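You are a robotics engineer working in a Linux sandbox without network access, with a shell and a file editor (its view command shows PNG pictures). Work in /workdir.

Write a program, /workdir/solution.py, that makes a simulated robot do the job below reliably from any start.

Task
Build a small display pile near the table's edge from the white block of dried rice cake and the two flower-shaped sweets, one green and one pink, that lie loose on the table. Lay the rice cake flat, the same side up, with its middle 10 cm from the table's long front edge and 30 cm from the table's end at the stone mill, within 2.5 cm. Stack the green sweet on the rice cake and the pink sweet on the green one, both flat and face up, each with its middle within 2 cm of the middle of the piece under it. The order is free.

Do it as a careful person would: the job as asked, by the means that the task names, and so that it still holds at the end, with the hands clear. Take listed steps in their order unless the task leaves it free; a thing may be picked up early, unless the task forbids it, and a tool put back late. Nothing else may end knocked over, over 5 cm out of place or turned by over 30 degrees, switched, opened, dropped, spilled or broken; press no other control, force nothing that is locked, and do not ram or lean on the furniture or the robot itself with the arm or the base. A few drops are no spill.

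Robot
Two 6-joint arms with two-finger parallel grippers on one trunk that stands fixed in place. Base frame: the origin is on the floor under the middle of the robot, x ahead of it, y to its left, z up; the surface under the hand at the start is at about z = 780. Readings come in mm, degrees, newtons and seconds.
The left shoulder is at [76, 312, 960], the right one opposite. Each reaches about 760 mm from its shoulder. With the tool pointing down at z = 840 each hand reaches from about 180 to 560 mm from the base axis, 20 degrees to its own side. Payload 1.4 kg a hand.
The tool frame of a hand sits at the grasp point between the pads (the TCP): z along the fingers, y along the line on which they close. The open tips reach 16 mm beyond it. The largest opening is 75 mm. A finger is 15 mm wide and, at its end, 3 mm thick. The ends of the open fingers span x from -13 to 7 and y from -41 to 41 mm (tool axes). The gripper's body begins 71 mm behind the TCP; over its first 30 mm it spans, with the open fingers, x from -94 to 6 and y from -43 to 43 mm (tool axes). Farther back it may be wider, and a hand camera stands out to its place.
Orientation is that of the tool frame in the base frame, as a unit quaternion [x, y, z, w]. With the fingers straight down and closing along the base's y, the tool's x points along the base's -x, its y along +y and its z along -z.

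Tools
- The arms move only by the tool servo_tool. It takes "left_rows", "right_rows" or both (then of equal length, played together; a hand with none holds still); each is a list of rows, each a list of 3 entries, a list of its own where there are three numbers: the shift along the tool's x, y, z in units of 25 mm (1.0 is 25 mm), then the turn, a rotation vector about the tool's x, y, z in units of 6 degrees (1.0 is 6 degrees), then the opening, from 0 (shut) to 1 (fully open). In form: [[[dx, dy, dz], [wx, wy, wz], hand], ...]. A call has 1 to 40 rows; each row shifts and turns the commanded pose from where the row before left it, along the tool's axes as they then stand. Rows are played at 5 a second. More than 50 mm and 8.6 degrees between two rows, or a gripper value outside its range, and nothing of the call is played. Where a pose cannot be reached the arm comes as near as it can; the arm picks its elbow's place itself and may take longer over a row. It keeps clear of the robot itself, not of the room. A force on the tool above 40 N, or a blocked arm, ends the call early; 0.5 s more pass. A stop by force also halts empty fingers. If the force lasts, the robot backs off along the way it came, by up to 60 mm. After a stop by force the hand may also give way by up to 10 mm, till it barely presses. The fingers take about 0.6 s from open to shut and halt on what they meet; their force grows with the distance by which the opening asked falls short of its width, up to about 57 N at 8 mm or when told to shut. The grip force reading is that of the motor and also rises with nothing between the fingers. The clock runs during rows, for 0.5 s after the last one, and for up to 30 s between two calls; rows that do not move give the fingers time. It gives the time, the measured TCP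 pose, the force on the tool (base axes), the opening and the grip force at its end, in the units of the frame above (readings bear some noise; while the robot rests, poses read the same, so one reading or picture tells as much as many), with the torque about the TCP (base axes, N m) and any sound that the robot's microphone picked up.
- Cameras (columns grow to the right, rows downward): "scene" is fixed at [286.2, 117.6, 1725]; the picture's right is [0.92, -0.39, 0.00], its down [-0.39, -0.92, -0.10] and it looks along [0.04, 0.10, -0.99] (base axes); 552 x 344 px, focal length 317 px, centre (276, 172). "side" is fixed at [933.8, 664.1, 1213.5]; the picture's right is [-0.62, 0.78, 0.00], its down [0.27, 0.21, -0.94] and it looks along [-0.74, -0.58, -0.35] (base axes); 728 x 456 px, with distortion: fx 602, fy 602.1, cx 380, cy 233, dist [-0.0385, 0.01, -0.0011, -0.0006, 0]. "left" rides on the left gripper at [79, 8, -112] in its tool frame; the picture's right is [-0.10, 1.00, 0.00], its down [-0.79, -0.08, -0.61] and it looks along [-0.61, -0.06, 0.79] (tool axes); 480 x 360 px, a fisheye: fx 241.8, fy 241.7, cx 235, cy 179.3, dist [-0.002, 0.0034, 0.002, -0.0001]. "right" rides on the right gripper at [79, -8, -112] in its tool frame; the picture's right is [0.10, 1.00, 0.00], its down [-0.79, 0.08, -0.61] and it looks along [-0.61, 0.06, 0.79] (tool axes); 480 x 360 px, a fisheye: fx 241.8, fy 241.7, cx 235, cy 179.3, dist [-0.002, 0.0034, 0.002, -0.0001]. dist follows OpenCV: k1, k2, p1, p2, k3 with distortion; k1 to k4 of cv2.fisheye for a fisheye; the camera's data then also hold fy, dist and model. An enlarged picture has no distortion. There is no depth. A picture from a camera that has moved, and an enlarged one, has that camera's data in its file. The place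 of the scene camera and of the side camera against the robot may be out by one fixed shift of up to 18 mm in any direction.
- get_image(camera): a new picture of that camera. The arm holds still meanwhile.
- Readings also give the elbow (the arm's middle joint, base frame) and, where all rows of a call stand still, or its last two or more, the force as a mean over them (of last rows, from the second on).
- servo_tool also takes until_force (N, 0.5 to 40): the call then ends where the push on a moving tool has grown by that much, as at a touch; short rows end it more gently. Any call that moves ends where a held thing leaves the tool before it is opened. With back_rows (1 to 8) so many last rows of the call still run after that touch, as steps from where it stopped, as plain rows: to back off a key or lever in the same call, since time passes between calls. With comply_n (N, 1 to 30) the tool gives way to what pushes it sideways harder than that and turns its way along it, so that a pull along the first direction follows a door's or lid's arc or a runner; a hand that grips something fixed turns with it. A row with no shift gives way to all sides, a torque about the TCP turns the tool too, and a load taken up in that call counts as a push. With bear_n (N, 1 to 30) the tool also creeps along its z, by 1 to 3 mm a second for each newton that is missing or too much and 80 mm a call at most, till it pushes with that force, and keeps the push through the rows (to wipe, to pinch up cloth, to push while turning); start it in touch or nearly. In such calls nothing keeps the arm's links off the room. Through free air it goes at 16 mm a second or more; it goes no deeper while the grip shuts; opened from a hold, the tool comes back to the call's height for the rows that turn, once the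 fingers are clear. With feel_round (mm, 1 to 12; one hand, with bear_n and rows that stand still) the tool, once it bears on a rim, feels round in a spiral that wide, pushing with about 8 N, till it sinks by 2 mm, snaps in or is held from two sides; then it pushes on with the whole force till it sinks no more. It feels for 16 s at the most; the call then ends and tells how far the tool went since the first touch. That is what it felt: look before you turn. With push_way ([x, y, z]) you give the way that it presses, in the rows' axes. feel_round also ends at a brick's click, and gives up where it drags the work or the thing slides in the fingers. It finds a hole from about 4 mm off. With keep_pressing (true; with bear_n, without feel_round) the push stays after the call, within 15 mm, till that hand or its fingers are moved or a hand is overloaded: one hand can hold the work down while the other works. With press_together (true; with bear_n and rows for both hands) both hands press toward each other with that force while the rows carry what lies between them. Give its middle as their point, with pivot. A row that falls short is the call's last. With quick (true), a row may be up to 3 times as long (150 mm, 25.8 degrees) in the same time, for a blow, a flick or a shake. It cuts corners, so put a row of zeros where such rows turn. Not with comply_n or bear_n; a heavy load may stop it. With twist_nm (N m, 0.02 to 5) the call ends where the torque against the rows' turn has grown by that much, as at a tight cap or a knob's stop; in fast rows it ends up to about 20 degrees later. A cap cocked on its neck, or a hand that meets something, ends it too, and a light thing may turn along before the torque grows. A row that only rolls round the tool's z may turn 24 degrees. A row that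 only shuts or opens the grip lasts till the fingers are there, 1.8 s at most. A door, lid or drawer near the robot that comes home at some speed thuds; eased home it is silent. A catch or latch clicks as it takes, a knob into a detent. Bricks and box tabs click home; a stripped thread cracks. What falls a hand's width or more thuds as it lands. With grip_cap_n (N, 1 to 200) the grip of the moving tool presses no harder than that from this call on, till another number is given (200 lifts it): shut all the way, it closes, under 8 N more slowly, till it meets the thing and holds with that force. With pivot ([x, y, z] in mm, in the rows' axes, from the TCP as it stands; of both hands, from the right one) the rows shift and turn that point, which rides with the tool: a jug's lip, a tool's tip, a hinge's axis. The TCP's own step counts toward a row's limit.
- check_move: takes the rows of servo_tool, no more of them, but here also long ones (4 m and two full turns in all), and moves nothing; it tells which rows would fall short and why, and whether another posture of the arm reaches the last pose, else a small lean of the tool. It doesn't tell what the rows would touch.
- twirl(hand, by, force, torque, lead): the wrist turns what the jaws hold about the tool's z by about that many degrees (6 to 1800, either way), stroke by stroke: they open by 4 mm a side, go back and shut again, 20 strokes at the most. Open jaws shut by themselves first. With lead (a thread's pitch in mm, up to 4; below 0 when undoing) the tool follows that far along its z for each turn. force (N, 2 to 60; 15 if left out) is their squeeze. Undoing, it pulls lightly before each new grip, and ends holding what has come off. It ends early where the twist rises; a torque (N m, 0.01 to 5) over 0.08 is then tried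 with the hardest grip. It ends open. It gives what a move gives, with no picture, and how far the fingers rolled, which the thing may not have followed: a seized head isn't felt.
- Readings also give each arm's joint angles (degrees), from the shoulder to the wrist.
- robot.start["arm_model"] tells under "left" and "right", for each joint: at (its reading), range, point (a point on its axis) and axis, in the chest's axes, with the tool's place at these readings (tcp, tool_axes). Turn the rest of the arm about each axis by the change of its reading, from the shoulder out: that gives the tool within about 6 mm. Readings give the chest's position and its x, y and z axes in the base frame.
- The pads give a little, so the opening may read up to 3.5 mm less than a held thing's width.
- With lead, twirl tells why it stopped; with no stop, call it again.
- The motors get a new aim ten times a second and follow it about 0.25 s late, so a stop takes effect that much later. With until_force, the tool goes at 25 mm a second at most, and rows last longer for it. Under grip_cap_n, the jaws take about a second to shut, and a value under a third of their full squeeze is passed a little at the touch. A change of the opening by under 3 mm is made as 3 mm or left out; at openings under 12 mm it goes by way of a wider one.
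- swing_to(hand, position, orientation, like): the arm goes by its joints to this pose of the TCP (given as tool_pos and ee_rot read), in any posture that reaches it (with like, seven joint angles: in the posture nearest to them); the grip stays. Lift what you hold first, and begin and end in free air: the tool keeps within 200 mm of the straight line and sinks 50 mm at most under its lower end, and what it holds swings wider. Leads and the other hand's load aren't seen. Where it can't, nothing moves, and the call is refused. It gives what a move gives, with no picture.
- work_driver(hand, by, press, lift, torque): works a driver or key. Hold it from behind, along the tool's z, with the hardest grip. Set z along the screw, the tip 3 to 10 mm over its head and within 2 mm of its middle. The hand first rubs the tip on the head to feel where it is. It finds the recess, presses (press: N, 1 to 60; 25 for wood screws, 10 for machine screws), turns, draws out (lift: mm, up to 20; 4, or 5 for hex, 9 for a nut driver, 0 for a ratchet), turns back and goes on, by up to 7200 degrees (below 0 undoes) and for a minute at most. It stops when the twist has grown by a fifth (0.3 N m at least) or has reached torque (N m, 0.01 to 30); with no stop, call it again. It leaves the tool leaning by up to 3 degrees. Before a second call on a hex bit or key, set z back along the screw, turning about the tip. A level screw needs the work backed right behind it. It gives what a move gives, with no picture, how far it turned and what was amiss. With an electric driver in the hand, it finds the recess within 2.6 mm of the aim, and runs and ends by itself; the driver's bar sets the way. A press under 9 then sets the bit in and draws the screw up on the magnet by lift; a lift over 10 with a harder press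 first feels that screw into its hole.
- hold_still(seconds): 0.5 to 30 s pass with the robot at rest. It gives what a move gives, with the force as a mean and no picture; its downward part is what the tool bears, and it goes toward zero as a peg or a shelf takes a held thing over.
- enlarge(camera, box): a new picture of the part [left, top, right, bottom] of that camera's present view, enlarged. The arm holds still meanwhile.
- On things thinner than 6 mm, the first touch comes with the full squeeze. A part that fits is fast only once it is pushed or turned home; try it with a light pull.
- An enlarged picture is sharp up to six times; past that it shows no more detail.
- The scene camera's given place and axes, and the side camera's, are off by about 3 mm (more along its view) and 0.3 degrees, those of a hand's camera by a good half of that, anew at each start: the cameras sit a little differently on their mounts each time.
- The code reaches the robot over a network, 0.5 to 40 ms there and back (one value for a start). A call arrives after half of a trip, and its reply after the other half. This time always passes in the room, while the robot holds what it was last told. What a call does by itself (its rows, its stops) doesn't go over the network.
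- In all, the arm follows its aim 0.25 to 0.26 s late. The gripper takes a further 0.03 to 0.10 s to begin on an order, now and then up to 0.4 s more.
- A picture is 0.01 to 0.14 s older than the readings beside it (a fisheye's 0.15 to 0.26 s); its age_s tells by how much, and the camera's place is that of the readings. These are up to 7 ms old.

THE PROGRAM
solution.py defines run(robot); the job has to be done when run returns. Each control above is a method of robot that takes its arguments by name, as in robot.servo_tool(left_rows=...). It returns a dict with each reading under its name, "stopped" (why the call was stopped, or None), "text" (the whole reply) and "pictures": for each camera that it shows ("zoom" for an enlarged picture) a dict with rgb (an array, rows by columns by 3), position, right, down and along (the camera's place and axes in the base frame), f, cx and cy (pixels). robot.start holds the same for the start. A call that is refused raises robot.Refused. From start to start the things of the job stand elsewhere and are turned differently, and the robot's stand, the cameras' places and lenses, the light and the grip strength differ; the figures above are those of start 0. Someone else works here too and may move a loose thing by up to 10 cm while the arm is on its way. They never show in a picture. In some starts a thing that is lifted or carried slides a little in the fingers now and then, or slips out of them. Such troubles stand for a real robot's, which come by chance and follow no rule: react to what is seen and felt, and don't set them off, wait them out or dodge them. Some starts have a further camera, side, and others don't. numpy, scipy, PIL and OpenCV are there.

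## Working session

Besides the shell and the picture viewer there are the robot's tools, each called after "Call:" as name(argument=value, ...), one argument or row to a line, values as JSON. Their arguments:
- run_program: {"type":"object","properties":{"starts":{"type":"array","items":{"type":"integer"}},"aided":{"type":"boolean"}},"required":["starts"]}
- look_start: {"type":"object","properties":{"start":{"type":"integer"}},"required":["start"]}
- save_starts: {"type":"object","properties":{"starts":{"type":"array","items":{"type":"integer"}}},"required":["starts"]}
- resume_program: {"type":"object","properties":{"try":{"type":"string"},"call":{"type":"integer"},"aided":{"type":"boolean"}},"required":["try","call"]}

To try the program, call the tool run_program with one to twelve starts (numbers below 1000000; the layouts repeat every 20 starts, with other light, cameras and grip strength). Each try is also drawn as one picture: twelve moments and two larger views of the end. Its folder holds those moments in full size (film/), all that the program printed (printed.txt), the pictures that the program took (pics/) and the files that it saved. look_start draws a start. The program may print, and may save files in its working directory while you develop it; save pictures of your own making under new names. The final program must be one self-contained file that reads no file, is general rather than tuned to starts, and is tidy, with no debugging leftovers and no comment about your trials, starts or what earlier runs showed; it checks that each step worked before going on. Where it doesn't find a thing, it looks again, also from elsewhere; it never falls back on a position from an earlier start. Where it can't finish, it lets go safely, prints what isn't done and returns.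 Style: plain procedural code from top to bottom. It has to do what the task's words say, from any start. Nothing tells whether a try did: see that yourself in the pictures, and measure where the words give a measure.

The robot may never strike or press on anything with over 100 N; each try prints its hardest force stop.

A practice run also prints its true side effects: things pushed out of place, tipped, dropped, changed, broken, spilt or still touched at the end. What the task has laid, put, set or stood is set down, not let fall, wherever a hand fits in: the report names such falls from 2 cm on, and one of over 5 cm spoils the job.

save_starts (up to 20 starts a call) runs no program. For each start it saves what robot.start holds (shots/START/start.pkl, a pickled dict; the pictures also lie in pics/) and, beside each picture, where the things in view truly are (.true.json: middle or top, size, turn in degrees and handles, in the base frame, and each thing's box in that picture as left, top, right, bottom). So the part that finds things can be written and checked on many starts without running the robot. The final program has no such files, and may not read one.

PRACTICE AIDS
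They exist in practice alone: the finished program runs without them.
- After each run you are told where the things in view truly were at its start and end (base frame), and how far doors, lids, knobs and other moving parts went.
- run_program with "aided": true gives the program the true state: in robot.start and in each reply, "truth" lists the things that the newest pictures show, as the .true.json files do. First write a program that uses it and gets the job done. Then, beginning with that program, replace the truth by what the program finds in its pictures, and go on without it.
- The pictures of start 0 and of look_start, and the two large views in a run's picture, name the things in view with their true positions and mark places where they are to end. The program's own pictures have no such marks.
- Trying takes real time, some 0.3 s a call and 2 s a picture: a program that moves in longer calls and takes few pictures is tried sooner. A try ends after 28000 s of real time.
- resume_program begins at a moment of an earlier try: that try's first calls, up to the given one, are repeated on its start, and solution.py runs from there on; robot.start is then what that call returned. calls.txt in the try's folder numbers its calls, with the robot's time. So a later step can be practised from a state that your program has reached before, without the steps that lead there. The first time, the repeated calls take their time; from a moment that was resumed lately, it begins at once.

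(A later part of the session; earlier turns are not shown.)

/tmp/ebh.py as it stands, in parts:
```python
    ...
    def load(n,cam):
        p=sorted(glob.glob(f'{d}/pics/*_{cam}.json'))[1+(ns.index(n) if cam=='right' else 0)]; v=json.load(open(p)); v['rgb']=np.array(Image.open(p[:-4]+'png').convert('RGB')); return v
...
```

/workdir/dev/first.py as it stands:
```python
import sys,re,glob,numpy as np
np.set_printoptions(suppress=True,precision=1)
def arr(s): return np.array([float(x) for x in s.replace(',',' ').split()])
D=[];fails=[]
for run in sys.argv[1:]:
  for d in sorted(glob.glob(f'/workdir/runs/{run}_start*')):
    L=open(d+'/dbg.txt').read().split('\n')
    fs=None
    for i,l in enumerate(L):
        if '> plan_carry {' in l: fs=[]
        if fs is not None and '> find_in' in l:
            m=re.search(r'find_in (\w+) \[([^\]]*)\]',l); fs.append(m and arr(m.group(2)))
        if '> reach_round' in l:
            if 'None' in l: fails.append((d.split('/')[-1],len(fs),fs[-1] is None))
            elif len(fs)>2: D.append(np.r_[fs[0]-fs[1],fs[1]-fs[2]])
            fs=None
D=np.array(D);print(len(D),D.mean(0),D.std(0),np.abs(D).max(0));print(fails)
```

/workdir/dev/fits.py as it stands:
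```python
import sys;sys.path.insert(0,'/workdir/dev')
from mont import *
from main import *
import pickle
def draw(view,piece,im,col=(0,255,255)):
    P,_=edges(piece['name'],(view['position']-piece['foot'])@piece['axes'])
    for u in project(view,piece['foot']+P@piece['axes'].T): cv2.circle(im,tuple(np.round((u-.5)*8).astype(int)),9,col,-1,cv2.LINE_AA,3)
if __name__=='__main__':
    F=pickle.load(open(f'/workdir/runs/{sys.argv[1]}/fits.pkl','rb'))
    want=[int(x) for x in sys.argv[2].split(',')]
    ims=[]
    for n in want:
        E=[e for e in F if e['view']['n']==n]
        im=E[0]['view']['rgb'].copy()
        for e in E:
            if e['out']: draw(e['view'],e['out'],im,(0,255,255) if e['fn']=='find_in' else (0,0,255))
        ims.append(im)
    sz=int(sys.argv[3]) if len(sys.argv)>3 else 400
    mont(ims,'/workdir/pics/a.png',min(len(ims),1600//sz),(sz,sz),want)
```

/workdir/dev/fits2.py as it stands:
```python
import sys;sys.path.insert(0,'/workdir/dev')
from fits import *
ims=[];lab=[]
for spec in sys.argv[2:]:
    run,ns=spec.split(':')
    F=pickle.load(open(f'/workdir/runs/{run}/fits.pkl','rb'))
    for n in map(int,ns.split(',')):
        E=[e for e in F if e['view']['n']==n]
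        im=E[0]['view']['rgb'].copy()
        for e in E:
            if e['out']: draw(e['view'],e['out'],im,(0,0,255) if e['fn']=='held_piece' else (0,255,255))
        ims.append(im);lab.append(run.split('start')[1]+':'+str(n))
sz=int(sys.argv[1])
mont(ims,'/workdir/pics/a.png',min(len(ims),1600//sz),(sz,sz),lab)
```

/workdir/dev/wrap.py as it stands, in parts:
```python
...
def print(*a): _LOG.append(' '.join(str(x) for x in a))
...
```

Call:
run_program(
  starts=[1024,1025,1026,1027,1028,1030,1031,1035,1037,1057,1050,1051],
)

```text
start 1024: the program ran to its end; ended at 132 s after 112 calls; force stops 0; side effects: none; picture: runs/034_start1024/film.png
truly, at the start (base frame, mm): dried rice cake middle [360.0, 138.0, 787.0], turned 80.0 degrees; table front strip top [410.0, 280.0, 780.0], turned -90.0 degrees; pressed sugar sweet middle [502.0, -26.0, 786.0], turned 49.0 degrees; pressed sugar sweet middle [386.0, -37.0, 786.0], turned -138.0 degrees; tin lid middle [630.0, -170.0, 859.0], turned -98.0 degrees; soybean tin middle [630.0, -170.0, 822.0], turned -98.0 degrees; tin lid middle [630.0, -380.0, 859.0], turned -98.0 degrees; soybean flour tin middle [630.0, -380.0, 822.0], turned -98.0 degrees; teaspoon middle [565.0, 80.0, 787.0], turned -84.0 degrees; kitchen scale tare button middle [632.0, 460.0, 799.0], slid to -0.0 (shut 0.0, open 2.0); tin lid middle [655.0, 360.0, 859.0], turned -98.0 degrees; wooden paddle middle [575.0, 282.0, 784.0], turned -86.0 degrees; small dish middle [758.0, -280.0, 792.0], turned -90.0 degrees; matcha tin middle [655.0, 360.0, 822.0], turned -98.0 degrees
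truly, at the end (base frame, mm): dried rice cake middle [373.0, -167.0, 787.0], turned 33.0 degrees; table front strip top [410.0, 280.0, 780.0], turned -90.0 degrees; pressed sugar sweet middle [374.0, -166.0, 801.0], turned 11.0 degrees; pressed sugar sweet middle [371.0, -166.0, 814.0], turned -169.0 degrees; tin lid middle [630.0, -380.0, 859.0], turned -98.0 degrees; kitchen scale tare button middle [632.0, 460.0, 799.0], slid to -0.0 (shut 0.0, open 2.0); soybean flour tin middle [630.0, -380.0, 822.0], turned -98.0 degrees; tin lid middle [655.0, 360.0, 859.0], turned -98.0 degrees
truly, parts that move: kitchen scale tare button slides from 0 (shut) to 2 (open) mm: -0 at the start, -0 to -0 on the way, -0 at the end; kitchen timer dial turns from 0 (shut) to 355 (open) degrees: 0 at the start, 0 to 0 on the way, 0 at the end; induction plate heat dial turns from 210 (shut) to 0 (open) degrees: 210 at the start, 210 to 210 on the way, 210 at the end
172 lines; The pile is built.

start 1025: the program ran to its end; ended at 150 s after 127 calls; force stops 0; side effects: none; picture: runs/034_start1025/film.png
truly, at the start (base frame, mm): dried rice cake middle [317.0, 81.0, 787.0], turned -128.0 degrees; table front strip top [360.0, 280.0, 780.0], turned -90.0 degrees; pressed sugar sweet middle [418.0, 31.0, 786.0], turned -58.0 degrees; pressed sugar sweet middle [387.0, -108.0, 786.0], turned 152.0 degrees; tin lid middle [580.0, -170.0, 859.0], turned -98.0 degrees; soybean tin middle [580.0, -170.0, 822.0], turned -98.0 degrees; teaspoon middle [515.0, 80.0, 787.0], turned -84.0 degrees; wooden paddle middle [525.0, 282.0, 784.0], turned -86.0 degrees; tin lid middle [580.0, -380.0, 859.0], turned -98.0 degrees; soybean flour tin middle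 [580.0, -380.0, 822.0], turned -98.0 degrees; kitchen timer dial middle [610.0, 190.0, 828.0], turned to 0.0 degrees (shut 0.0, open 355.0); kitchen timer middle [610.0, 190.0, 797.0], turned -90.0 degrees; tin lid middle [605.0, 360.0, 859.0], turned -98.0 degrees; small dish middle [708.0, -280.0, 792.0], turned -90.0 degrees; matcha tin middle [605.0, 360.0, 822.0], turned -98.0 degrees; induction plate heat dial middle [689.0, 40.0, 817.0], turned to 210.0 degrees (shut 210.0, open 0.0)
truly, at the end (base frame, mm): dried rice cake middle [321.0, -170.0, 787.0], turned -152.0 degrees; table front strip top [360.0, 280.0, 780.0], turned -90.0 degrees; pressed sugar sweet middle [325.0, -167.0, 801.0], turned -95.0 degrees; pressed sugar sweet middle [323.0, -165.0, 814.0], turned 120.0 degrees; tin lid middle [580.0, -380.0, 859.0], turned -98.0 degrees; kitchen scale tare button middle [582.0, 460.0, 799.0], slid to -0.0 (shut 0.0, open 2.0); soybean flour tin middle [580.0, -380.0, 822.0], turned -98.0 degrees; tin lid middle [605.0, 360.0, 859.0], turned -98.0 degrees; matcha tin middle [605.0, 360.0, 822.0], turned -98.0 degrees; wooden paddle middle [525.0, 282.0, 784.0], turned -86.0 degrees; kitchen scale middle [665.0, 520.0, 789.0], turned -87.0 degrees
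truly, parts that move: kitchen timer dial turns from 0 (shut) to 355 (open) degrees: 0 at the start, 0 to 0 on the way, 0 at the end; induction plate heat dial turns from 210 (shut) to 0 (open) degrees: 210 at the start, 210 to 210 on the way, 210 at the end; kitchen scale tare button slides from 0 (shut) to 2 (open) mm: -0 at the start, -0 to -0 on the way, -0 at the end
198 lines; The pile is built.

start 1026: the program ran to its end; ended at 268 s after 226 calls; force stops 0; side effects: none; picture: runs/034_start1026/film.png
truly, at the start (base frame, mm): dried rice cake middle [369.0, 133.0, 787.0], turned 164.0 degrees; table front strip top [360.0, 330.0, 780.0], turned -90.0 degrees; pressed sugar sweet middle [440.0, 2.0, 786.0], turned -163.0 degrees; pressed sugar sweet middle [320.0, -49.0, 786.0], turned -178.0 degrees; teaspoon middle [515.0, 130.0, 787.0], turned -84.0 degrees; tin lid middle [580.0, -120.0, 859.0], turned -98.0 degrees; soybean tin middle [580.0, -120.0, 822.0], turned -98.0 degrees; wooden paddle middle [525.0, 332.0, 784.0], turned -86.0 degrees; kitchen timer dial middle [610.0, 240.0, 828.0], turned to 0.0 degrees (shut 0.0, open 355.0); kitchen timer middle [610.0, 240.0, 797.0], turned -90.0 degrees; tin lid middle [580.0, -330.0, 859.0], turned -98.0 degrees; soybean flour tin middle [580.0, -330.0, 822.0], turned -98.0 degrees; tin lid middle [605.0, 410.0, 859.0], turned -98.0 degrees; matcha tin middle [605.0, 410.0, 822.0], turned -98.0 degrees
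truly, at the end (base frame, mm): dried rice cake middle [324.0, -124.0, 787.0], turned -148.0 degrees; table front strip top [360.0, 330.0, 780.0], turned -90.0 degrees; pressed sugar sweet middle [325.0, -123.0, 801.0], turned 123.0 degrees; pressed sugar sweet middle [325.0, -125.0, 814.0], turned 159.0 degrees; kitchen scale tare button middle [582.0, 510.0, 799.0], slid to -0.0 (shut 0.0, open 2.0); tin lid middle [605.0, 410.0, 859.0], turned -98.0 degrees; tin lid middle [580.0, -330.0, 859.0], turned -98.0 degrees; wooden paddle middle [525.0, 332.0, 784.0], turned -86.0 degrees; matcha tin middle [605.0, 410.0, 822.0], turned -98.0 degrees; soybean flour tin middle [580.0, -330.0, 822.0], turned -98.0 degrees; kitchen scale middle [665.0, 570.0, 789.0], turned -87.0 degrees
truly, parts that move: kitchen timer dial turns from 0 (shut) to 355 (open) degrees: 0 at the start, 0 to 0 on the way, 0 at the end; kitchen scale tare button slides from 0 (shut) to 2 (open) mm: -0 at the start, -0 to -0 on the way, -0 at the end
330 lines; The pile is built.

start 1027: the program ran to its end; ended at 177 s after 154 calls; force stops 0; side effects: none; picture: runs/034_start1027/film.png
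truly, at the start (base frame, mm): dried rice cake middle [422.0, 169.0, 787.0], turned -13.0 degrees; table front strip top [410.0, 330.0, 780.0], turned -90.0 degrees; pressed sugar sweet middle [483.0, -12.0, 786.0], turned 142.0 degrees; pressed sugar sweet middle [460.0, 49.0, 786.0], turned -28.0 degrees; teaspoon middle [565.0, 130.0, 787.0], turned -84.0 degrees; tin lid middle [630.0, -120.0, 859.0], turned -98.0 degrees; soybean tin middle [630.0, -120.0, 822.0], turned -98.0 degrees; wooden paddle middle [575.0, 332.0, 784.0], turned -86.0 degrees; tin lid middle [630.0, -330.0, 859.0], turned -98.0 degrees; kitchen timer dial middle [660.0, 240.0, 828.0], turned to 0.0 degrees (shut 0.0, open 355.0); soybean flour tin middle [630.0, -330.0, 822.0], turned -98.0 degrees; kitchen timer middle [660.0, 240.0, 797.0], turned -90.0 degrees
truly, at the end (base frame, mm): dried rice cake middle [374.0, -112.0, 787.0], turned 37.0 degrees; table front strip top [410.0, 330.0, 780.0], turned -90.0 degrees; pressed sugar sweet middle [371.0, -111.0, 801.0], turned 126.0 degrees; pressed sugar sweet middle [377.0, -116.0, 814.0], turned -50.0 degrees; kitchen scale tare button middle [632.0, 510.0, 799.0], slid to -0.0 (shut 0.0, open 2.0); tin lid middle [630.0, -330.0, 859.0], turned -98.0 degrees; wooden paddle middle [575.0, 332.0, 784.0], turned -86.0 degrees; soybean flour tin middle [630.0, -330.0, 822.0], turned -98.0 degrees
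truly, parts that move: kitchen timer dial turns from 0 (shut) to 355 (open) degrees: 0 at the start, 0 to 0 on the way, 0 at the end; kitchen scale tare button slides from 0 (shut) to 2 (open) mm: -0 at the start, -0 to -0 on the way, -0 at the end; induction plate heat dial turns from 210 (shut) to 0 (open) degrees: 210 at the start, 210 to 210 on the way, 210 at the end
236 lines; The pile is built.

start 1028: the program ran to its end; ended at 205 s after 173 calls; force stops 0; side effects: none; picture: runs/034_start1028/film.png
truly, at the start (base frame, mm): dried rice cake middle [293.0, 203.0, 787.0], turned -71.0 degrees; table front strip top [360.0, 380.0, 780.0], turned -90.0 degrees; pressed sugar sweet middle [427.0, 69.0, 786.0], turned 169.0 degrees; pressed sugar sweet middle [279.0, 2.0, 786.0], turned -119.0 degrees; teaspoon middle [515.0, 180.0, 787.0], turned -84.0 degrees; wooden paddle middle [525.0, 382.0, 784.0], turned -86.0 degrees; kitchen timer dial middle [610.0, 290.0, 828.0], turned to 0.0 degrees (shut 0.0, open 355.0); kitchen timer middle [610.0, 290.0, 797.0], turned -90.0 degrees; tin lid middle [580.0, -70.0, 859.0], turned -98.0 degrees; soybean tin middle [580.0, -70.0, 822.0], turned -98.0 degrees; tin lid middle [605.0, 460.0, 859.0], turned -98.0 degrees; induction plate heat dial middle [689.0, 140.0, 817.0], turned to 210.0 degrees (shut 210.0, open 0.0); tin lid middle [580.0, -280.0, 859.0], turned -98.0 degrees; matcha tin middle [605.0, 460.0, 822.0], turned -98.0 degrees; soybean flour tin middle [580.0, -280.0, 822.0], turned -98.0 degrees
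truly, at the end (base frame, mm): dried rice cake middle [322.0, -74.0, 787.0], turned 111.0 degrees; table front strip top [360.0, 380.0, 780.0], turned -90.0 degrees; pressed sugar sweet middle [321.0, -73.0, 801.0], turned 161.0 degrees; pressed sugar sweet middle [323.0, -72.0, 814.0], turned -160.0 degrees; tin lid middle [605.0, 460.0, 859.0], turned -98.0 degrees; kitchen scale tare button middle [582.0, 560.0, 799.0], slid to -0.0 (shut 0.0, open 2.0); wooden paddle middle [525.0, 382.0, 784.0], turned -86.0 degrees; matcha tin middle [605.0, 460.0, 822.0], turned -98.0 degrees; tin lid middle [580.0, -280.0, 859.0], turned -98.0 degrees; soybean flour tin middle [580.0, -280.0, 822.0], turned -98.0 degrees
truly, parts that move: kitchen timer dial turns from 0 (shut) to 355 (open) degrees: 0 at the start, 0 to 0 on the way, 0 at the end; induction plate heat dial turns from 210 (shut) to 0 (open) degrees: 210 at the start, 210 to 210 on the way, 210 at the end; kitchen scale tare button slides from 0 (shut) to 2 (open) mm: -0 at the start, -0 to -0 on the way, -0 at the end
258 lines; The pile is built.

start 1030: the program ran to its end; ended at 189 s after 167 calls; force stops 0; side effects: none; picture: runs/034_start1030/film.png
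truly, at the start (base frame, mm): dried rice cake middle [260.0, 99.0, 787.0], turned -34.0 degrees; table front strip top [360.0, 330.0, 780.0], turned -90.0 degrees; pressed sugar sweet middle [375.0, -5.0, 786.0], turned 86.0 degrees; pressed sugar sweet middle [248.0, 20.0, 786.0], turned 172.0 degrees; teaspoon middle [515.0, 130.0, 787.0], turned -84.0 degrees; wooden paddle middle [525.0, 332.0, 784.0], turned -86.0 degrees; tin lid middle [580.0, -120.0, 859.0], turned -98.0 degrees; kitchen timer middle [610.0, 240.0, 797.0], turned -90.0 degrees; soybean tin middle [580.0, -120.0, 822.0], turned -98.0 degrees; induction plate heat dial middle [689.0, 90.0, 817.0], turned to 210.0 degrees (shut 210.0, open 0.0); tin lid middle [580.0, -330.0, 859.0], turned -98.0 degrees; tin lid middle [605.0, 410.0, 859.0], turned -98.0 degrees; matcha tin middle [605.0, 410.0, 822.0], turned -98.0 degrees; soybean flour tin middle [580.0, -330.0, 822.0], turned -98.0 degrees
truly, at the end (base frame, mm): dried rice cake middle [321.0, -111.0, 787.0], turned -73.0 degrees; table front strip top [360.0, 330.0, 780.0], turned -90.0 degrees; pressed sugar sweet middle [321.0, -112.0, 801.0], turned 89.0 degrees; pressed sugar sweet middle [320.0, -110.0, 814.0], turned 160.0 degrees; kitchen scale tare button middle [582.0, 510.0, 799.0], slid to -0.0 (shut 0.0, open 2.0); tin lid middle [605.0, 410.0, 859.0], turned -98.0 degrees; tin lid middle [580.0, -330.0, 859.0], turned -98.0 degrees; wooden paddle middle [525.0, 332.0, 784.0], turned -86.0 degrees; matcha tin middle [605.0, 410.0, 822.0], turned -98.0 degrees; soybean flour tin middle [580.0, -330.0, 822.0], turned -98.0 degrees; kitchen scale middle [665.0, 570.0, 789.0], turned -87.0 degrees
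truly, parts that move: induction plate heat dial turns from 210 (shut) to 0 (open) degrees: 210 at the start, 210 to 210 on the way, 210 at the end; kitchen scale tare button slides from 0 (shut) to 2 (open) mm: -0 at the start, -0 to -0 on the way, -0 at the end; kitchen timer dial turns from 0 (shut) to 355 (open) degrees: 0 at the start, 0 to 0 on the way, 0 at the end
247 lines; The pile is built.

start 1031: the program ran to its end; ended at 180 s after 152 calls; force stops 0; side effects: none; picture: runs/034_start1031/film.png
truly, at the start (base frame, mm): dried rice cake middle [325.0, 133.0, 787.0], turned 91.0 degrees; table front strip top [360.0, 380.0, 780.0], turned -90.0 degrees; pressed sugar sweet middle [375.0, 51.0, 786.0], turned -82.0 degrees; pressed sugar sweet middle [248.0, 38.0, 786.0], turned 133.0 degrees; teaspoon middle [515.0, 180.0, 787.0], turned -84.0 degrees; tin lid middle [580.0, -70.0, 859.0], turned -98.0 degrees; soybean tin middle [580.0, -70.0, 822.0], turned -98.0 degrees; wooden paddle middle [525.0, 382.0, 784.0], turned -86.0 degrees; kitchen timer dial middle [610.0, 290.0, 828.0], turned to 0.0 degrees (shut 0.0, open 355.0); tin lid middle [580.0, -280.0, 859.0], turned -98.0 degrees; kitchen timer middle [610.0, 290.0, 797.0], turned -90.0 degrees; soybean flour tin middle [580.0, -280.0, 822.0], turned -98.0 degrees; induction plate heat dial middle [689.0, 140.0, 817.0], turned to 210.0 degrees (shut 210.0, open 0.0)
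truly, at the end (base frame, mm): dried rice cake middle [318.0, -63.0, 787.0], turned 111.0 degrees; table front strip top [360.0, 380.0, 780.0], turned -90.0 degrees; pressed sugar sweet middle [320.0, -62.0, 801.0], turned -123.0 degrees; pressed sugar sweet middle [324.0, -60.0, 814.0], turned 93.0 degrees; tin lid middle [605.0, 460.0, 859.0], turned -98.0 degrees; kitchen scale tare button middle [582.0, 560.0, 799.0], slid to -0.0 (shut 0.0, open 2.0); wooden paddle middle [525.0, 382.0, 784.0], turned -86.0 degrees; matcha tin middle [605.0, 460.0, 822.0], turned -98.0 degrees; tin lid middle [580.0, -280.0, 859.0], turned -98.0 degrees; soybean flour tin middle [580.0, -280.0, 822.0], turned -98.0 degrees; kitchen timer dial middle [610.0, 290.0, 828.0], turned to 0.0 degrees (shut 0.0, open 355.0)
truly, parts that move: kitchen timer dial turns from 0 (shut) to 355 (open) degrees: 0 at the start, 0 to 0 on the way, 0 at the end; induction plate heat dial turns from 210 (shut) to 0 (open) degrees: 210 at the start, 210 to 210 on the way, 210 at the end; kitchen scale tare button slides from 0 (shut) to 2 (open) mm: -0 at the start, -0 to -0 on the way, -0 at the end
233 lines; The pile is built.

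start 1035: the program ran to its end; ended at 137 s after 118 calls; force stops 0; side effects: none; picture: runs/034_start1035/film.png
truly, at the start (base frame, mm): dried rice cake middle [407.0, 151.0, 787.0], turned 59.0 degrees; table front strip top [360.0, 330.0, 780.0], turned -90.0 degrees; pressed sugar sweet middle [467.0, -80.0, 786.0], turned 37.0 degrees; pressed sugar sweet middle [269.0, 16.0, 786.0], turned -159.0 degrees; teaspoon middle [515.0, 130.0, 787.0], turned -84.0 degrees; wooden paddle middle [525.0, 332.0, 784.0], turned -86.0 degrees; kitchen timer dial middle [610.0, 240.0, 828.0], turned to 0.0 degrees (shut 0.0, open 355.0); kitchen timer middle [610.0, 240.0, 797.0], turned -90.0 degrees; tin lid middle [580.0, -120.0, 859.0], turned -98.0 degrees; soybean tin middle [580.0, -120.0, 822.0], turned -98.0 degrees; tin lid middle [605.0, 410.0, 859.0], turned -98.0 degrees; tin lid middle [580.0, -330.0, 859.0], turned -98.0 degrees; induction plate heat dial middle [689.0, 90.0, 817.0], turned to 210.0 degrees (shut 210.0, open 0.0); matcha tin middle [605.0, 410.0, 822.0], turned -98.0 degrees; soybean flour tin middle [580.0, -330.0, 822.0], turned -98.0 degrees; kitchen scale tare button middle [582.0, 510.0, 799.0], slid to -0.0 (shut 0.0, open 2.0)
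truly, at the end (base frame, mm): dried rice cake middle [324.0, -117.0, 787.0], turned 31.0 degrees; table front strip top [360.0, 330.0, 780.0], turned -90.0 degrees; pressed sugar sweet middle [323.0, -117.0, 801.0], turned 15.0 degrees; pressed sugar sweet middle [323.0, -116.0, 814.0], turned -163.0 degrees; kitchen scale tare button middle [582.0, 510.0, 799.0], slid to -0.0 (shut 0.0, open 2.0); tin lid middle [580.0, -330.0, 859.0], turned -98.0 degrees; tin lid middle [605.0, 410.0, 859.0], turned -98.0 degrees; wooden paddle middle [525.0, 332.0, 784.0], turned -86.0 degrees; soybean flour tin middle [580.0, -330.0, 822.0], turned -98.0 degrees; matcha tin middle [605.0, 410.0, 822.0], turned -98.0 degrees; kitchen scale middle [665.0, 570.0, 789.0], turned -87.0 degrees
truly, parts that move: kitchen timer dial turns from 0 (shut) to 355 (open) degrees: 0 at the start, 0 to 0 on the way, 0 at the end; induction plate heat dial turns from 210 (shut) to 0 (open) degrees: 210 at the start, 210 to 210 on the way, 210 at the end; kitchen scale tare button slides from 0 (shut) to 2 (open) mm: -0 at the start, -0 to -0 on the way, -0 at the end
181 lines; The pile is built.

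start 1037: the program ran to its end; ended at 148 s after 133 calls; force stops 0; side effects: none; picture: runs/034_start1037/film.png
truly, at the start (base frame, mm): dried rice cake middle [257.0, 144.0, 787.0], turned -81.0 degrees; table front strip top [360.0, 280.0, 780.0], turned -90.0 degrees; pressed sugar sweet middle [419.0, -1.0, 786.0], turned 132.0 degrees; pressed sugar sweet middle [277.0, 58.0, 786.0], turned -104.0 degrees; tin lid middle [580.0, -170.0, 859.0], turned -98.0 degrees; soybean tin middle [580.0, -170.0, 822.0], turned -98.0 degrees; teaspoon middle [515.0, 80.0, 787.0], turned -84.0 degrees; wooden paddle middle [525.0, 282.0, 784.0], turned -86.0 degrees; kitchen timer dial middle [610.0, 190.0, 828.0], turned to 0.0 degrees (shut 0.0, open 355.0); kitchen timer middle [610.0, 190.0, 797.0], turned -90.0 degrees; tin lid middle [580.0, -380.0, 859.0], turned -98.0 degrees; tin lid middle [605.0, 360.0, 859.0], turned -98.0 degrees; soybean flour tin middle [580.0, -380.0, 822.0], turned -98.0 degrees; matcha tin middle [605.0, 360.0, 822.0], turned -98.0 degrees; induction plate heat dial middle [689.0, 40.0, 817.0], turned to 210.0 degrees (shut 210.0, open 0.0)
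truly, at the end (base frame, mm): dried rice cake middle [317.0, -170.0, 787.0], turned -77.0 degrees; table front strip top [360.0, 280.0, 780.0], turned -90.0 degrees; pressed sugar sweet middle [318.0, -169.0, 801.0], turned 120.0 degrees; pressed sugar sweet middle [317.0, -171.0, 814.0], turned -132.0 degrees; tin lid middle [580.0, -380.0, 859.0], turned -98.0 degrees; kitchen scale tare button middle [582.0, 460.0, 799.0], slid to -0.0 (shut 0.0, open 2.0); soybean flour tin middle [580.0, -380.0, 822.0], turned -98.0 degrees; tin lid middle [605.0, 360.0, 859.0], turned -98.0 degrees; matcha tin middle [605.0, 360.0, 822.0], turned -98.0 degrees; wooden paddle middle [525.0, 282.0, 784.0], turned -86.0 degrees; kitchen scale middle [665.0, 520.0, 789.0], turned -87.0 degrees
truly, parts that move: kitchen timer dial turns from 0 (shut) to 355 (open) degrees: 0 at the start, 0 to 0 on the way, 0 at the end; induction plate heat dial turns from 210 (shut) to 0 (open) degrees: 210 at the start, 210 to 210 on the way, 210 at the end; kitchen scale tare button slides from 0 (shut) to 2 (open) mm: -0 at the start, -0 to -0 on the way, -0 at the end
200 lines; The pile is built.

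start 1057: the program ran to its end; ended at 167 s after 153 calls; force stops 0; side effects: none; picture: runs/034_start1057/film.png
truly, at the start (base frame, mm): dried rice cake middle [257.0, 144.0, 787.0], turned -81.0 degrees; table front strip top [360.0, 280.0, 780.0], turned -90.0 degrees; pressed sugar sweet middle [419.0, -1.0, 786.0], turned 132.0 degrees; pressed sugar sweet middle [277.0, 58.0, 786.0], turned -104.0 degrees; wooden paddle middle [525.0, 282.0, 784.0], turned -86.0 degrees; teaspoon middle [515.0, 80.0, 787.0], turned -84.0 degrees; kitchen timer dial middle [610.0, 190.0, 828.0], turned to 0.0 degrees (shut 0.0, open 355.0); kitchen timer middle [610.0, 190.0, 797.0], turned -90.0 degrees; tin lid middle [580.0, -170.0, 859.0], turned -98.0 degrees; tin lid middle [605.0, 360.0, 859.0], turned -98.0 degrees; soybean tin middle [580.0, -170.0, 822.0], turned -98.0 degrees; matcha tin middle [605.0, 360.0, 822.0], turned -98.0 degrees; induction plate heat dial middle [689.0, 40.0, 817.0], turned to 210.0 degrees (shut 210.0, open 0.0); tin lid middle [580.0, -380.0, 859.0], turned -98.0 degrees; kitchen scale tare button middle [582.0, 460.0, 799.0], slid to -0.0 (shut 0.0, open 2.0); soybean flour tin middle [580.0, -380.0, 822.0], turned -98.0 degrees
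truly, at the end (base frame, mm): dried rice cake middle [316.0, -171.0, 787.0], turned -79.0 degrees; table front strip top [360.0, 280.0, 780.0], turned -90.0 degrees; pressed sugar sweet middle [317.0, -170.0, 801.0], turned 118.0 degrees; pressed sugar sweet middle [318.0, -171.0, 814.0], turned -132.0 degrees; tin lid middle [580.0, -380.0, 859.0], turned -98.0 degrees; kitchen scale tare button middle [582.0, 460.0, 799.0], slid to -0.0 (shut 0.0, open 2.0); soybean flour tin middle [580.0, -380.0, 822.0], turned -98.0 degrees; tin lid middle [605.0, 360.0, 859.0], turned -98.0 degrees; matcha tin middle [605.0, 360.0, 822.0], turned -98.0 degrees; wooden paddle middle [525.0, 282.0, 784.0], turned -86.0 degrees; kitchen scale middle [665.0, 520.0, 789.0], turned -87.0 degrees
truly, parts that move: kitchen timer dial turns from 0 (shut) to 355 (open) degrees: 0 at the start, 0 to 0 on the way, 0 at the end; induction plate heat dial turns from 210 (shut) to 0 (open) degrees: 210 at the start, 210 to 210 on the way, 210 at the end; kitchen scale tare button slides from 0 (shut) to 2 (open) mm: -0 at the start, -0 to -0 on the way, -0 at the end
239 lines; The pile is built.

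start 1050: the program ran to its end; ended at 154 s after 135 calls; force stops 0; side effects: none; picture: runs/034_start1050/film.png
truly, at the start (base frame, mm): dried rice cake middle [260.0, 99.0, 787.0], turned -34.0 degrees; table front strip top [360.0, 330.0, 780.0], turned -90.0 degrees; pressed sugar sweet middle [375.0, -5.0, 786.0], turned 86.0 degrees; pressed sugar sweet middle [248.0, 20.0, 786.0], turned 172.0 degrees; teaspoon middle [515.0, 130.0, 787.0], turned -84.0 degrees; tin lid middle [580.0, -120.0, 859.0], turned -98.0 degrees; wooden paddle middle [525.0, 332.0, 784.0], turned -86.0 degrees; soybean tin middle [580.0, -120.0, 822.0], turned -98.0 degrees; kitchen timer dial middle [610.0, 240.0, 828.0], turned to 0.0 degrees (shut 0.0, open 355.0); kitchen timer middle [610.0, 240.0, 797.0], turned -90.0 degrees; tin lid middle [580.0, -330.0, 859.0], turned -98.0 degrees; soybean flour tin middle [580.0, -330.0, 822.0], turned -98.0 degrees; tin lid middle [605.0, 410.0, 859.0], turned -98.0 degrees; matcha tin middle [605.0, 410.0, 822.0], turned -98.0 degrees
truly, at the end (base frame, mm): dried rice cake middle [313.0, -111.0, 787.0], turned -72.0 degrees; table front strip top [360.0, 330.0, 780.0], turned -90.0 degrees; pressed sugar sweet middle [313.0, -111.0, 801.0], turned 54.0 degrees; pressed sugar sweet middle [310.0, -109.0, 814.0], turned 162.0 degrees; kitchen scale tare button middle [582.0, 510.0, 799.0], slid to -0.0 (shut 0.0, open 2.0); tin lid middle [605.0, 410.0, 859.0], turned -98.0 degrees; tin lid middle [580.0, -330.0, 859.0], turned -98.0 degrees; matcha tin middle [605.0, 410.0, 822.0], turned -98.0 degrees; wooden paddle middle [525.0, 332.0, 784.0], turned -86.0 degrees; soybean flour tin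 middle [580.0, -330.0, 822.0], turned -98.0 degrees; kitchen scale middle [665.0, 570.0, 789.0], turned -87.0 degrees
truly, parts that move: kitchen timer dial turns from 0 (shut) to 355 (open) degrees: 0 at the start, 0 to 0 on the way, 0 at the end; kitchen scale tare button slides from 0 (shut) to 2 (open) mm: -0 at the start, -0 to -0 on the way, -0 at the end; induction plate heat dial turns from 210 (shut) to 0 (open) degrees: 210 at the start, 210 to 210 on the way, 210 at the end
208 lines; The pile is built.

start 1051: the program ran to its end; ended at 138 s after 121 calls; force stops 0; side effects: none; picture: runs/034_start1051/film.png
truly, at the start (base frame, mm): dried rice cake middle [325.0, 133.0, 787.0], turned 91.0 degrees; table front strip top [360.0, 380.0, 780.0], turned -90.0 degrees; pressed sugar sweet middle [375.0, 51.0, 786.0], turned -82.0 degrees; pressed sugar sweet middle [248.0, 38.0, 786.0], turned 133.0 degrees; teaspoon middle [515.0, 180.0, 787.0], turned -84.0 degrees; tin lid middle [580.0, -70.0, 859.0], turned -98.0 degrees; wooden paddle middle [525.0, 382.0, 784.0], turned -86.0 degrees; soybean tin middle [580.0, -70.0, 822.0], turned -98.0 degrees; kitchen timer dial middle [610.0, 290.0, 828.0], turned to 0.0 degrees (shut 0.0, open 355.0); kitchen timer middle [610.0, 290.0, 797.0], turned -90.0 degrees; tin lid middle [580.0, -280.0, 859.0], turned -98.0 degrees; soybean flour tin middle [580.0, -280.0, 822.0], turned -98.0 degrees; tin lid middle [605.0, 460.0, 859.0], turned -98.0 degrees; induction plate heat dial middle [689.0, 140.0, 817.0], turned to 210.0 degrees (shut 210.0, open 0.0); matcha tin middle [605.0, 460.0, 822.0], turned -98.0 degrees; small dish middle [708.0, -180.0, 792.0], turned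 -90.0 degrees
truly, at the end (base frame, mm): dried rice cake middle [318.0, -76.0, 787.0], turned 37.0 degrees; table front strip top [360.0, 380.0, 780.0], turned -90.0 degrees; pressed sugar sweet middle [318.0, -76.0, 801.0], turned -124.0 degrees; pressed sugar sweet middle [317.0, -76.0, 814.0], turned 127.0 degrees; tin lid middle [605.0, 460.0, 859.0], turned -98.0 degrees; kitchen scale tare button middle [582.0, 560.0, 799.0], slid to -0.0 (shut 0.0, open 2.0); wooden paddle middle [525.0, 382.0, 784.0], turned -86.0 degrees; matcha tin middle [605.0, 460.0, 822.0], turned -98.0 degrees; tin lid middle [580.0, -280.0, 859.0], turned -98.0 degrees; soybean flour tin middle [580.0, -280.0, 822.0], turned -98.0 degrees; kitchen timer dial middle [610.0, 290.0, 828.0], turned to 0.0 degrees (shut 0.0, open 355.0)
truly, parts that move: kitchen timer dial turns from 0 (shut) to 355 (open) degrees: 0 at the start, 0 to 0 on the way, 0 at the end; induction plate heat dial turns from 210 (shut) to 0 (open) degrees: 210 at the start, 210 to 210 on the way, 210 at the end; kitchen scale tare button slides from 0 (shut) to 2 (open) mm: -0 at the start, -0 to -0 on the way, -0 at the end
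182 lines; The pile is built.
```

```bash
cd /workdir; python dev/score.py 034; python dev/first.py 034; cp dev/main.py dev/main_034.py
```

```text
1024 cake:l30 green:r22 pink:r15 None 
1025 cake:r15!R! cake:l30 green:r15 pink:r15 None 
1026 pink*:r15 cake:l15 cake:l15 green:l15!R! green:l22 pink:r15 None 
1027 cake:l22 green:r22 green:r15 pink:l22 None 
1028 cake:l15 cake:l15!R! cake:r15 green:l15 pink:r15 None 
1030 cake:r15 cake:r15 green:r15 pink:r15 None 
1031 cake:l15!B! cake:r22 green:r15 pink:l15!R! pink:r15 None {'stopped in row 2 (left hand): the held thing left '}
1035 cake:l22 green:r15 pink:r15 None 
1037 cake:r15 green:r15 pink:r15 None 
1050 cake:r15!R! cake:r22 green:r15 pink:r15 None 
1051 cake:l15 green:r15 pink:l15 None 
1057 EBH cake:r15 green:r15 pink:r15 None 
42 [ 0.3  0.1  0.6 -0.6  0.7  0.3] [1.9 1.8 1.  1.5 1.6 0.9] [4.9 3.7 2.9 4.  4.8 2.3]
[('034_start1025', 1, False), ('034_start1026', 2, True), ('034_start1028', 2, True), ('034_start1031', 2, True), ('034_start1050', 2, True)]
```

```bash
cd /workdir; for d in 034_start1027 032_start1004; do f=runs/$d/dbg.txt; n=$(grep -n "well_seated" $f | head -1 | cut -d: -f1); sed -n "$((n-28)),$((n+26))p" $f | grep -v -E "check_move|enlarge|get_image" | cut -c1-110; python - <<E
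import pickle
F=pickle.load(open('runs/$d/fits.pkl','rb'));print([round(x) for x in F[0]['view']['position']])
E
done
```

```text
#55 t71.0 r rows3 [481.2 -11.8 819.3] F[0.2, 1.3, -2.1] w31.2 g7.7 j[35, 49, 0, 72, 37, 92, 1]  
#56 t71.9 r rows2 [482.7 -11.2 840.8] F[2.8, 1.2, -2.5] w31.2 g7.9 j[35, 48, 0, 70, 40, 92, 1]  
#57 t73.3 r rows4 [441.2 -47.  839. ] F[4.0, 2.6, -1.3] w31.2 g7.4 j[35, 35, 0, 92, 30, 99, 17]  
#58 t75.0 r rows6 [ 373.7 -101.4  843.6] F[2.4, 3.0, -1.3] w31.2 g7.4 j[35, 18, 0, 117, 22, 99, 17]  
  > held_piece green [ 377.  -100.8  820.4] up[0.3 2.5] yaw-19 s0.73 c0.12 d1
  > find_in cake [ 371.2 -107.4  788.5] up[-4.5 -1.3] yaw36 s0.66 c0.15 d0
#60 t76.8 r rows3 [ 363.9 -111.3  840.9] F[2.5, 2.7, -0.6] w31.2 g8.1 j[34, 12, 0, 128, 12, 99, 16]  
  > held_piece green [ 369.9 -108.3  817.8] up[-6.8 -4.4] yaw-18 s0.76 c0.04 d1
  > find_in cake [ 362.4 -113.5  788.6] up[-4.5 -1.4] yaw36 s0.58 c0.11 d0
#62 t78.2 r rows3 [ 355.1 -117.4  833.2] F[2.8, 2.8, 0.3] w31.2 g7.6 j[34, 11, 0, 131, 9, 99, 16]  
  > held_piece green [ 359.9 -115.1  810.7] up[-7. -4.] yaw-18 s0.78 c0.07 d1
  > bring_over [[ 361.2 -113.9  803.5], [-0.1 -0.   1. ], 7.29034940418739]
#64 t79.6 r rows4 [ 355.9 -116.7  832.8] F[0.9, 1.6, -1.1] w31.2 g8.2 j[34, 11, 0, 131, 9, 99, 16]  
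#65 t80.9 r rows4 [ 355.9 -117.   832.3] F[0.7, 1.3, -0.1] w31.2 g7.4 j[34, 11, 0, 132, 8, 99, 16]  
#66 t82.2 r rows4 [ 357.9 -116.   832.7] F[-0.3, 0.3, 1.8] w31.2 g7.5 j[34, 11, 0, 132, 8, 99, 16]  
  > lower True
#67 t83.4 r rows3 [ 358.  -116.1  832.8] F[0.1, 0.5, 0.8] w31.2 g7.7 j[34, 11, 0, 132, 8, 99, 16]  
#68 t84.5 r rows3 [ 356.2 -116.8  832.3] F[0.5, 1.1, -1.4] w31.2 g7.3 j[34, 11, 0, 132, 8, 99, 16]  
#69 t85.6 r rows3 [ 354.7 -118.2  832.5] F[0.4, 0.9, -2.9] w31.2 g7.4 j[34, 10, 0, 132, 9, 99, 16]  
#70 t86.8 r rows3 [ 353.7 -118.7  833.9] F[0.2, 0.9, -3.4] w31.2 g7.3 j[34, 10, 0, 132, 9, 99, 16]  
  > ease_off None
#71 t88.7 r rows6 [ 354.1 -118.4  834.9] F[0.1, -1.0, -2.6] w53.2 g0.0 j[34, 10, 0, 131, 10, 99, 16]  
#72 t89.8 r rows3 [ 353.6 -119.1  857.3] F[0.5, 0.5, -2.6] w53.2 g0.1 j[34, 7, 0, 129, 15, 99, 16]  
  > find_in green [ 358.3 -116.4  797.7] up[-2.6 -0.5] yaw53 s0.78 c0.06 d1
  > well_seated True
  > carry True
#74 t91.2 r rows4 [ 312.3 -145.7  942.9] F[0.4, 0.3, -2.6] w53.2 g0.1 j[32, -12, 0, 126, 35, 90, 0]  
#75 t94.4 r rows13 [ 282.1 -518.4 1002.1] F[-4.0, 3.9, -2.7] w74.9 g0.1 j[-45, 18, 0, 78, 83, 89, -1]  
  > find_in cake [ 366.7 -100.9  780. ] up[0.1 0.1] yaw36 s0.83 c0.08 d0
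  > find_in pink [452.2  60.  780. ] up[-0. -0.] yaw44 s0.94 c0.05 d1
  > find_in green [ 344.3 -113.2  780. ] up[0. 0.] yaw53 s0.85 c0.05 d1
  > next_step [green, [ 366.7 -100.8  795. ], cake]
  > plan_carry {'yaw': 17.0, 'tilt': 15.0, 'place_tilt': 15.0, 'approach': 15.0, 'cost': 0.4, 'hand': 'right',
#81 t99.7 r rows13 [ 316.5 -135.9  940.9] F[-2.3, -1.9, -1.1] w54.0 g0.1 j[32, 4, 0, 109, 53, 89, 0]  
#82 t101.0 r rows4 [ 328.8 -115.   888. ] F[1.6, -0.9, 1.3] w54.0 g0.0 j[35, 10, 0, 114, 41, 95, 17]  
  > find_in green [ 358.6 -115.5  795.6] up[-2.6 -0.5] yaw54 s0.88 c0.06 d1
#84 t103.0 r rows5 [ 346.6 -116.8  856.4] F[-1.0, -0.8, 1.1] w54.0 g0.0 j[33, 15, 0, 116, 32, 95, 15]  
  > find_in green [ 357.8 -117.4  796.7] up[-2.4 -0.4] yaw53 s0.77 c0.11 d1
#86 t104.5 r rows4 [ 353.  -118.9  832.8] F[-0.7, 1.1, 1.4] w54.0 g0.1 j[32, 18, 0, 118, 27, 95, 14]  
  > find_in green [ 357.3 -117.2  796.1] up[-2.4 -0.5] yaw54 s0.78 c0.11 d1
#88 t106.1 r rows5 [ 354.3 -119.1  815.7] F[-1.1, 0.1, 2.5] w54.0 g0.0 j[32, 20, 0, 120, 23, 95, 14]  
  > find_in green [ 356.9 -116.9  796.1] up[-2.4 -0.5] yaw54 s0.77 c0.13 d1
[564, 54, 1596]
#114 t138.8 r rows6 [494.1 -26.7 803.1] F[3.0, 1.6, 0.0] w31.5 g8.4 j[31, 51, 0, 71, 36, 83, -15]  
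#115 t139.9 r rows3 [491.7 -28.1 816. ] F[-1.7, -0.5, -1.8] w31.5 g8.1 j[31, 50, 0, 70, 39, 83, -15]  
#116 t140.8 r rows2 [491.6 -28.1 825.3] F[0.1, 1.2, -2.9] w31.5 g8.1 j[31, 50, 0, 69, 40, 83, -15]  
#117 t142.8 r rows7 [422.1 -95.3 828.7] F[4.7, 3.5, -1.7] w31.5 g8.4 j[30, 28, 0, 105, 24, 96, 18]  
#118 t143.7 r rows2 [420.1 -96.7 836.9] F[-3.0, -1.9, -1.5] w31.5 g8.0 j[30, 27, 0, 104, 27, 96, 18]  
#119 t145.4 r rows6 [ 365.1 -158.   844.2] F[3.1, 1.2, 0.2] w31.5 g8.0 j[25, 11, 0, 125, 21, 95, 15]  
  > held_piece green [ 374.8 -154.5  823.3] up[-2.2 -1.5] yaw9 s0.77 c0.10 d1
  > find_in cake [ 357.  -160.9  789.4] up[-0.8 -2.5] yaw31 s0.69 c0.07 d0
#121 t147.5 r rows4 [ 347.7 -165.6  839.1] F[3.0, 2.5, -0.8] w31.5 g8.3 j[25, 8, 0, 130, 20, 94, 15]  
  > held_piece green [ 355.2 -162.3  819.6] up[-2.3 -3.1] yaw10 s0.79 c0.10 d1
  > find_in cake [ 354.1 -163.1  789.8] up[-0.8 -2.5] yaw31 s0.59 c0.11 d0
#123 t148.9 r rows3 [ 347.  -167.9  835.2] F[0.9, 0.6, 1.5] w31.5 g8.4 j[24, 8, 0, 131, 18, 93, 15]  
  > held_piece green [ 354.6 -164.7  815.9] up[-1.8 -3. ] yaw9 s0.77 c0.10 d1
  > bring_over [[ 353.9 -163.8  804.8], [-0. -0.  1.], 11.053929605831252]
#125 t150.3 r rows4 [ 348.  -167.6  834.3] F[0.1, 0.0, 1.7] w31.5 g8.2 j[24, 9, 0, 131, 18, 93, 15]  
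#126 t151.6 r rows4 [ 347.5 -167.5  831.7] F[-0.1, 1.1, 1.7] w31.5 g8.8 j[24, 9, 0, 131, 17, 93, 15]  
#127 t152.9 r rows4 [ 347.6 -167.3  830.8] F[0.2, 0.9, 3.0] w31.5 g8.0 j[24, 9, 0, 132, 17, 93, 15]  
#128 t154.3 r rows4 [ 348.  -167.4  828.4] F[-0.4, 0.9, 2.0] w31.5 g8.7 j[24, 10, 0, 132, 16, 93, 15]  
#129 t155.6 r rows4 [ 347.9 -167.1  827.5] F[0.3, -0.3, 2.0] w31.5 g8.1 j[24, 10, 0, 132, 16, 93, 15]  
  > lower False
#130 t157.5 r rows6 [ 347.8 -167.   826.3] F[-0.5, -0.7, 0.9] w52.7 g0.1 j[24, 10, 0, 132, 16, 93, 15]  
#131 t158.6 r rows3 [ 345.7 -168.4  853.1] F[-0.7, -0.1, -2.2] w52.7 g0.0 j[24, 6, 0, 128, 24, 93, 15]  
#132 t159.5 r rows2 [ 345.1 -168.8  859.4] F[0.4, 1.0, -2.4] w52.7 g0.0 j[24, 6, 0, 128, 25, 93, 15]  
  > find_in green [ 355.6 -163.3  798.3] up[-2.  -2.1] yaw10 s0.83 c0.09 d1
  > well_seated True
  > carry True
#134 t160.9 r rows4 [ 315.1 -184.9  944.8] F[-1.5, -0.6, -3.1] w52.7 g0.1 j[24, -8, 0, 121, 46, 90, 0]  
#135 t163.8 r rows12 [ 283.1 -517.2 1003.3] F[-2.8, 3.5, -3.3] w74.5 g0.1 j[-44, 18, 0, 78, 84, 90, 0]  
  > find_in cake [ 361.  -169.1  780. ] up[-0.1  0.1] yaw33 s0.75 c0.03 d1
  > find_in pink [379.7 -42.2 780. ] up[-0.  0.] yaw6 s0.94 c0.04 d1
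  > find_in green [ 352.1 -181.1  780. ] up[-0.   0.1] yaw11 s0.83 c0.07 d1
  > next_step [green, [ 361.  -169.1  795. ], cake]
  > plan_carry {'yaw': 11.4, 'tilt': 15.0, 'place_tilt': 15.0, 'approach': 15.0, 'cost': 0.3, 'hand': 'right',
#141 t169.2 r rows11 [ 310.9 -191.5  943.4] F[-1.8, -0.3, 0.9] w52.7 g0.1 j[23, -3, 0, 115, 53, 89, 0]  
#142 t170.3 r rows3 [ 325.7 -179.8  886.8] F[-0.2, -1.0, 1.5] w52.7 g0.0 j[24, 4, 0, 122, 40, 94, 13]  
  > find_in green [ 356.2 -162.   796.9] up[-1.9 -2. ] yaw10 s0.89 c0.08 d1
#144 t172.4 r rows5 [ 344.8 -167.   855.8] F[-0.2, -0.7, 1.7] w52.7 g0.0 j[25, 10, 0, 123, 31, 93, 14]  
  > find_in green [ 354.6 -161.9  796.8] up[-2. -2.] yaw10 s0.82 c0.09 d1
#146 t173.8 r rows4 [ 350.8 -163.6  833.9] F[-0.4, -0.8, 1.8] w52.7 g0.1 j[25, 14, 0, 124, 25, 93, 15]  
  > find_in green [ 354.1 -162.3  796.8] up[-2. -2.] yaw10 s0.81 c0.09 d1
#148 t175.5 r rows5 [ 349.9 -163.1  815.4] F[0.1, -0.8, 1.1] w52.7 g0.1 j[25, 16, 0, 126, 21, 93, 15]  
  > find_in green [ 353.6 -162.9  797.1] up[-2. -2.] yaw10 s0.80 c0.10 d1
[70, 140, 1586]
```

```bash
cd /workdir; python dev/fits2.py 400 034_start1027:59,61 032_start1004:120,122
```

```text
(no output)
```

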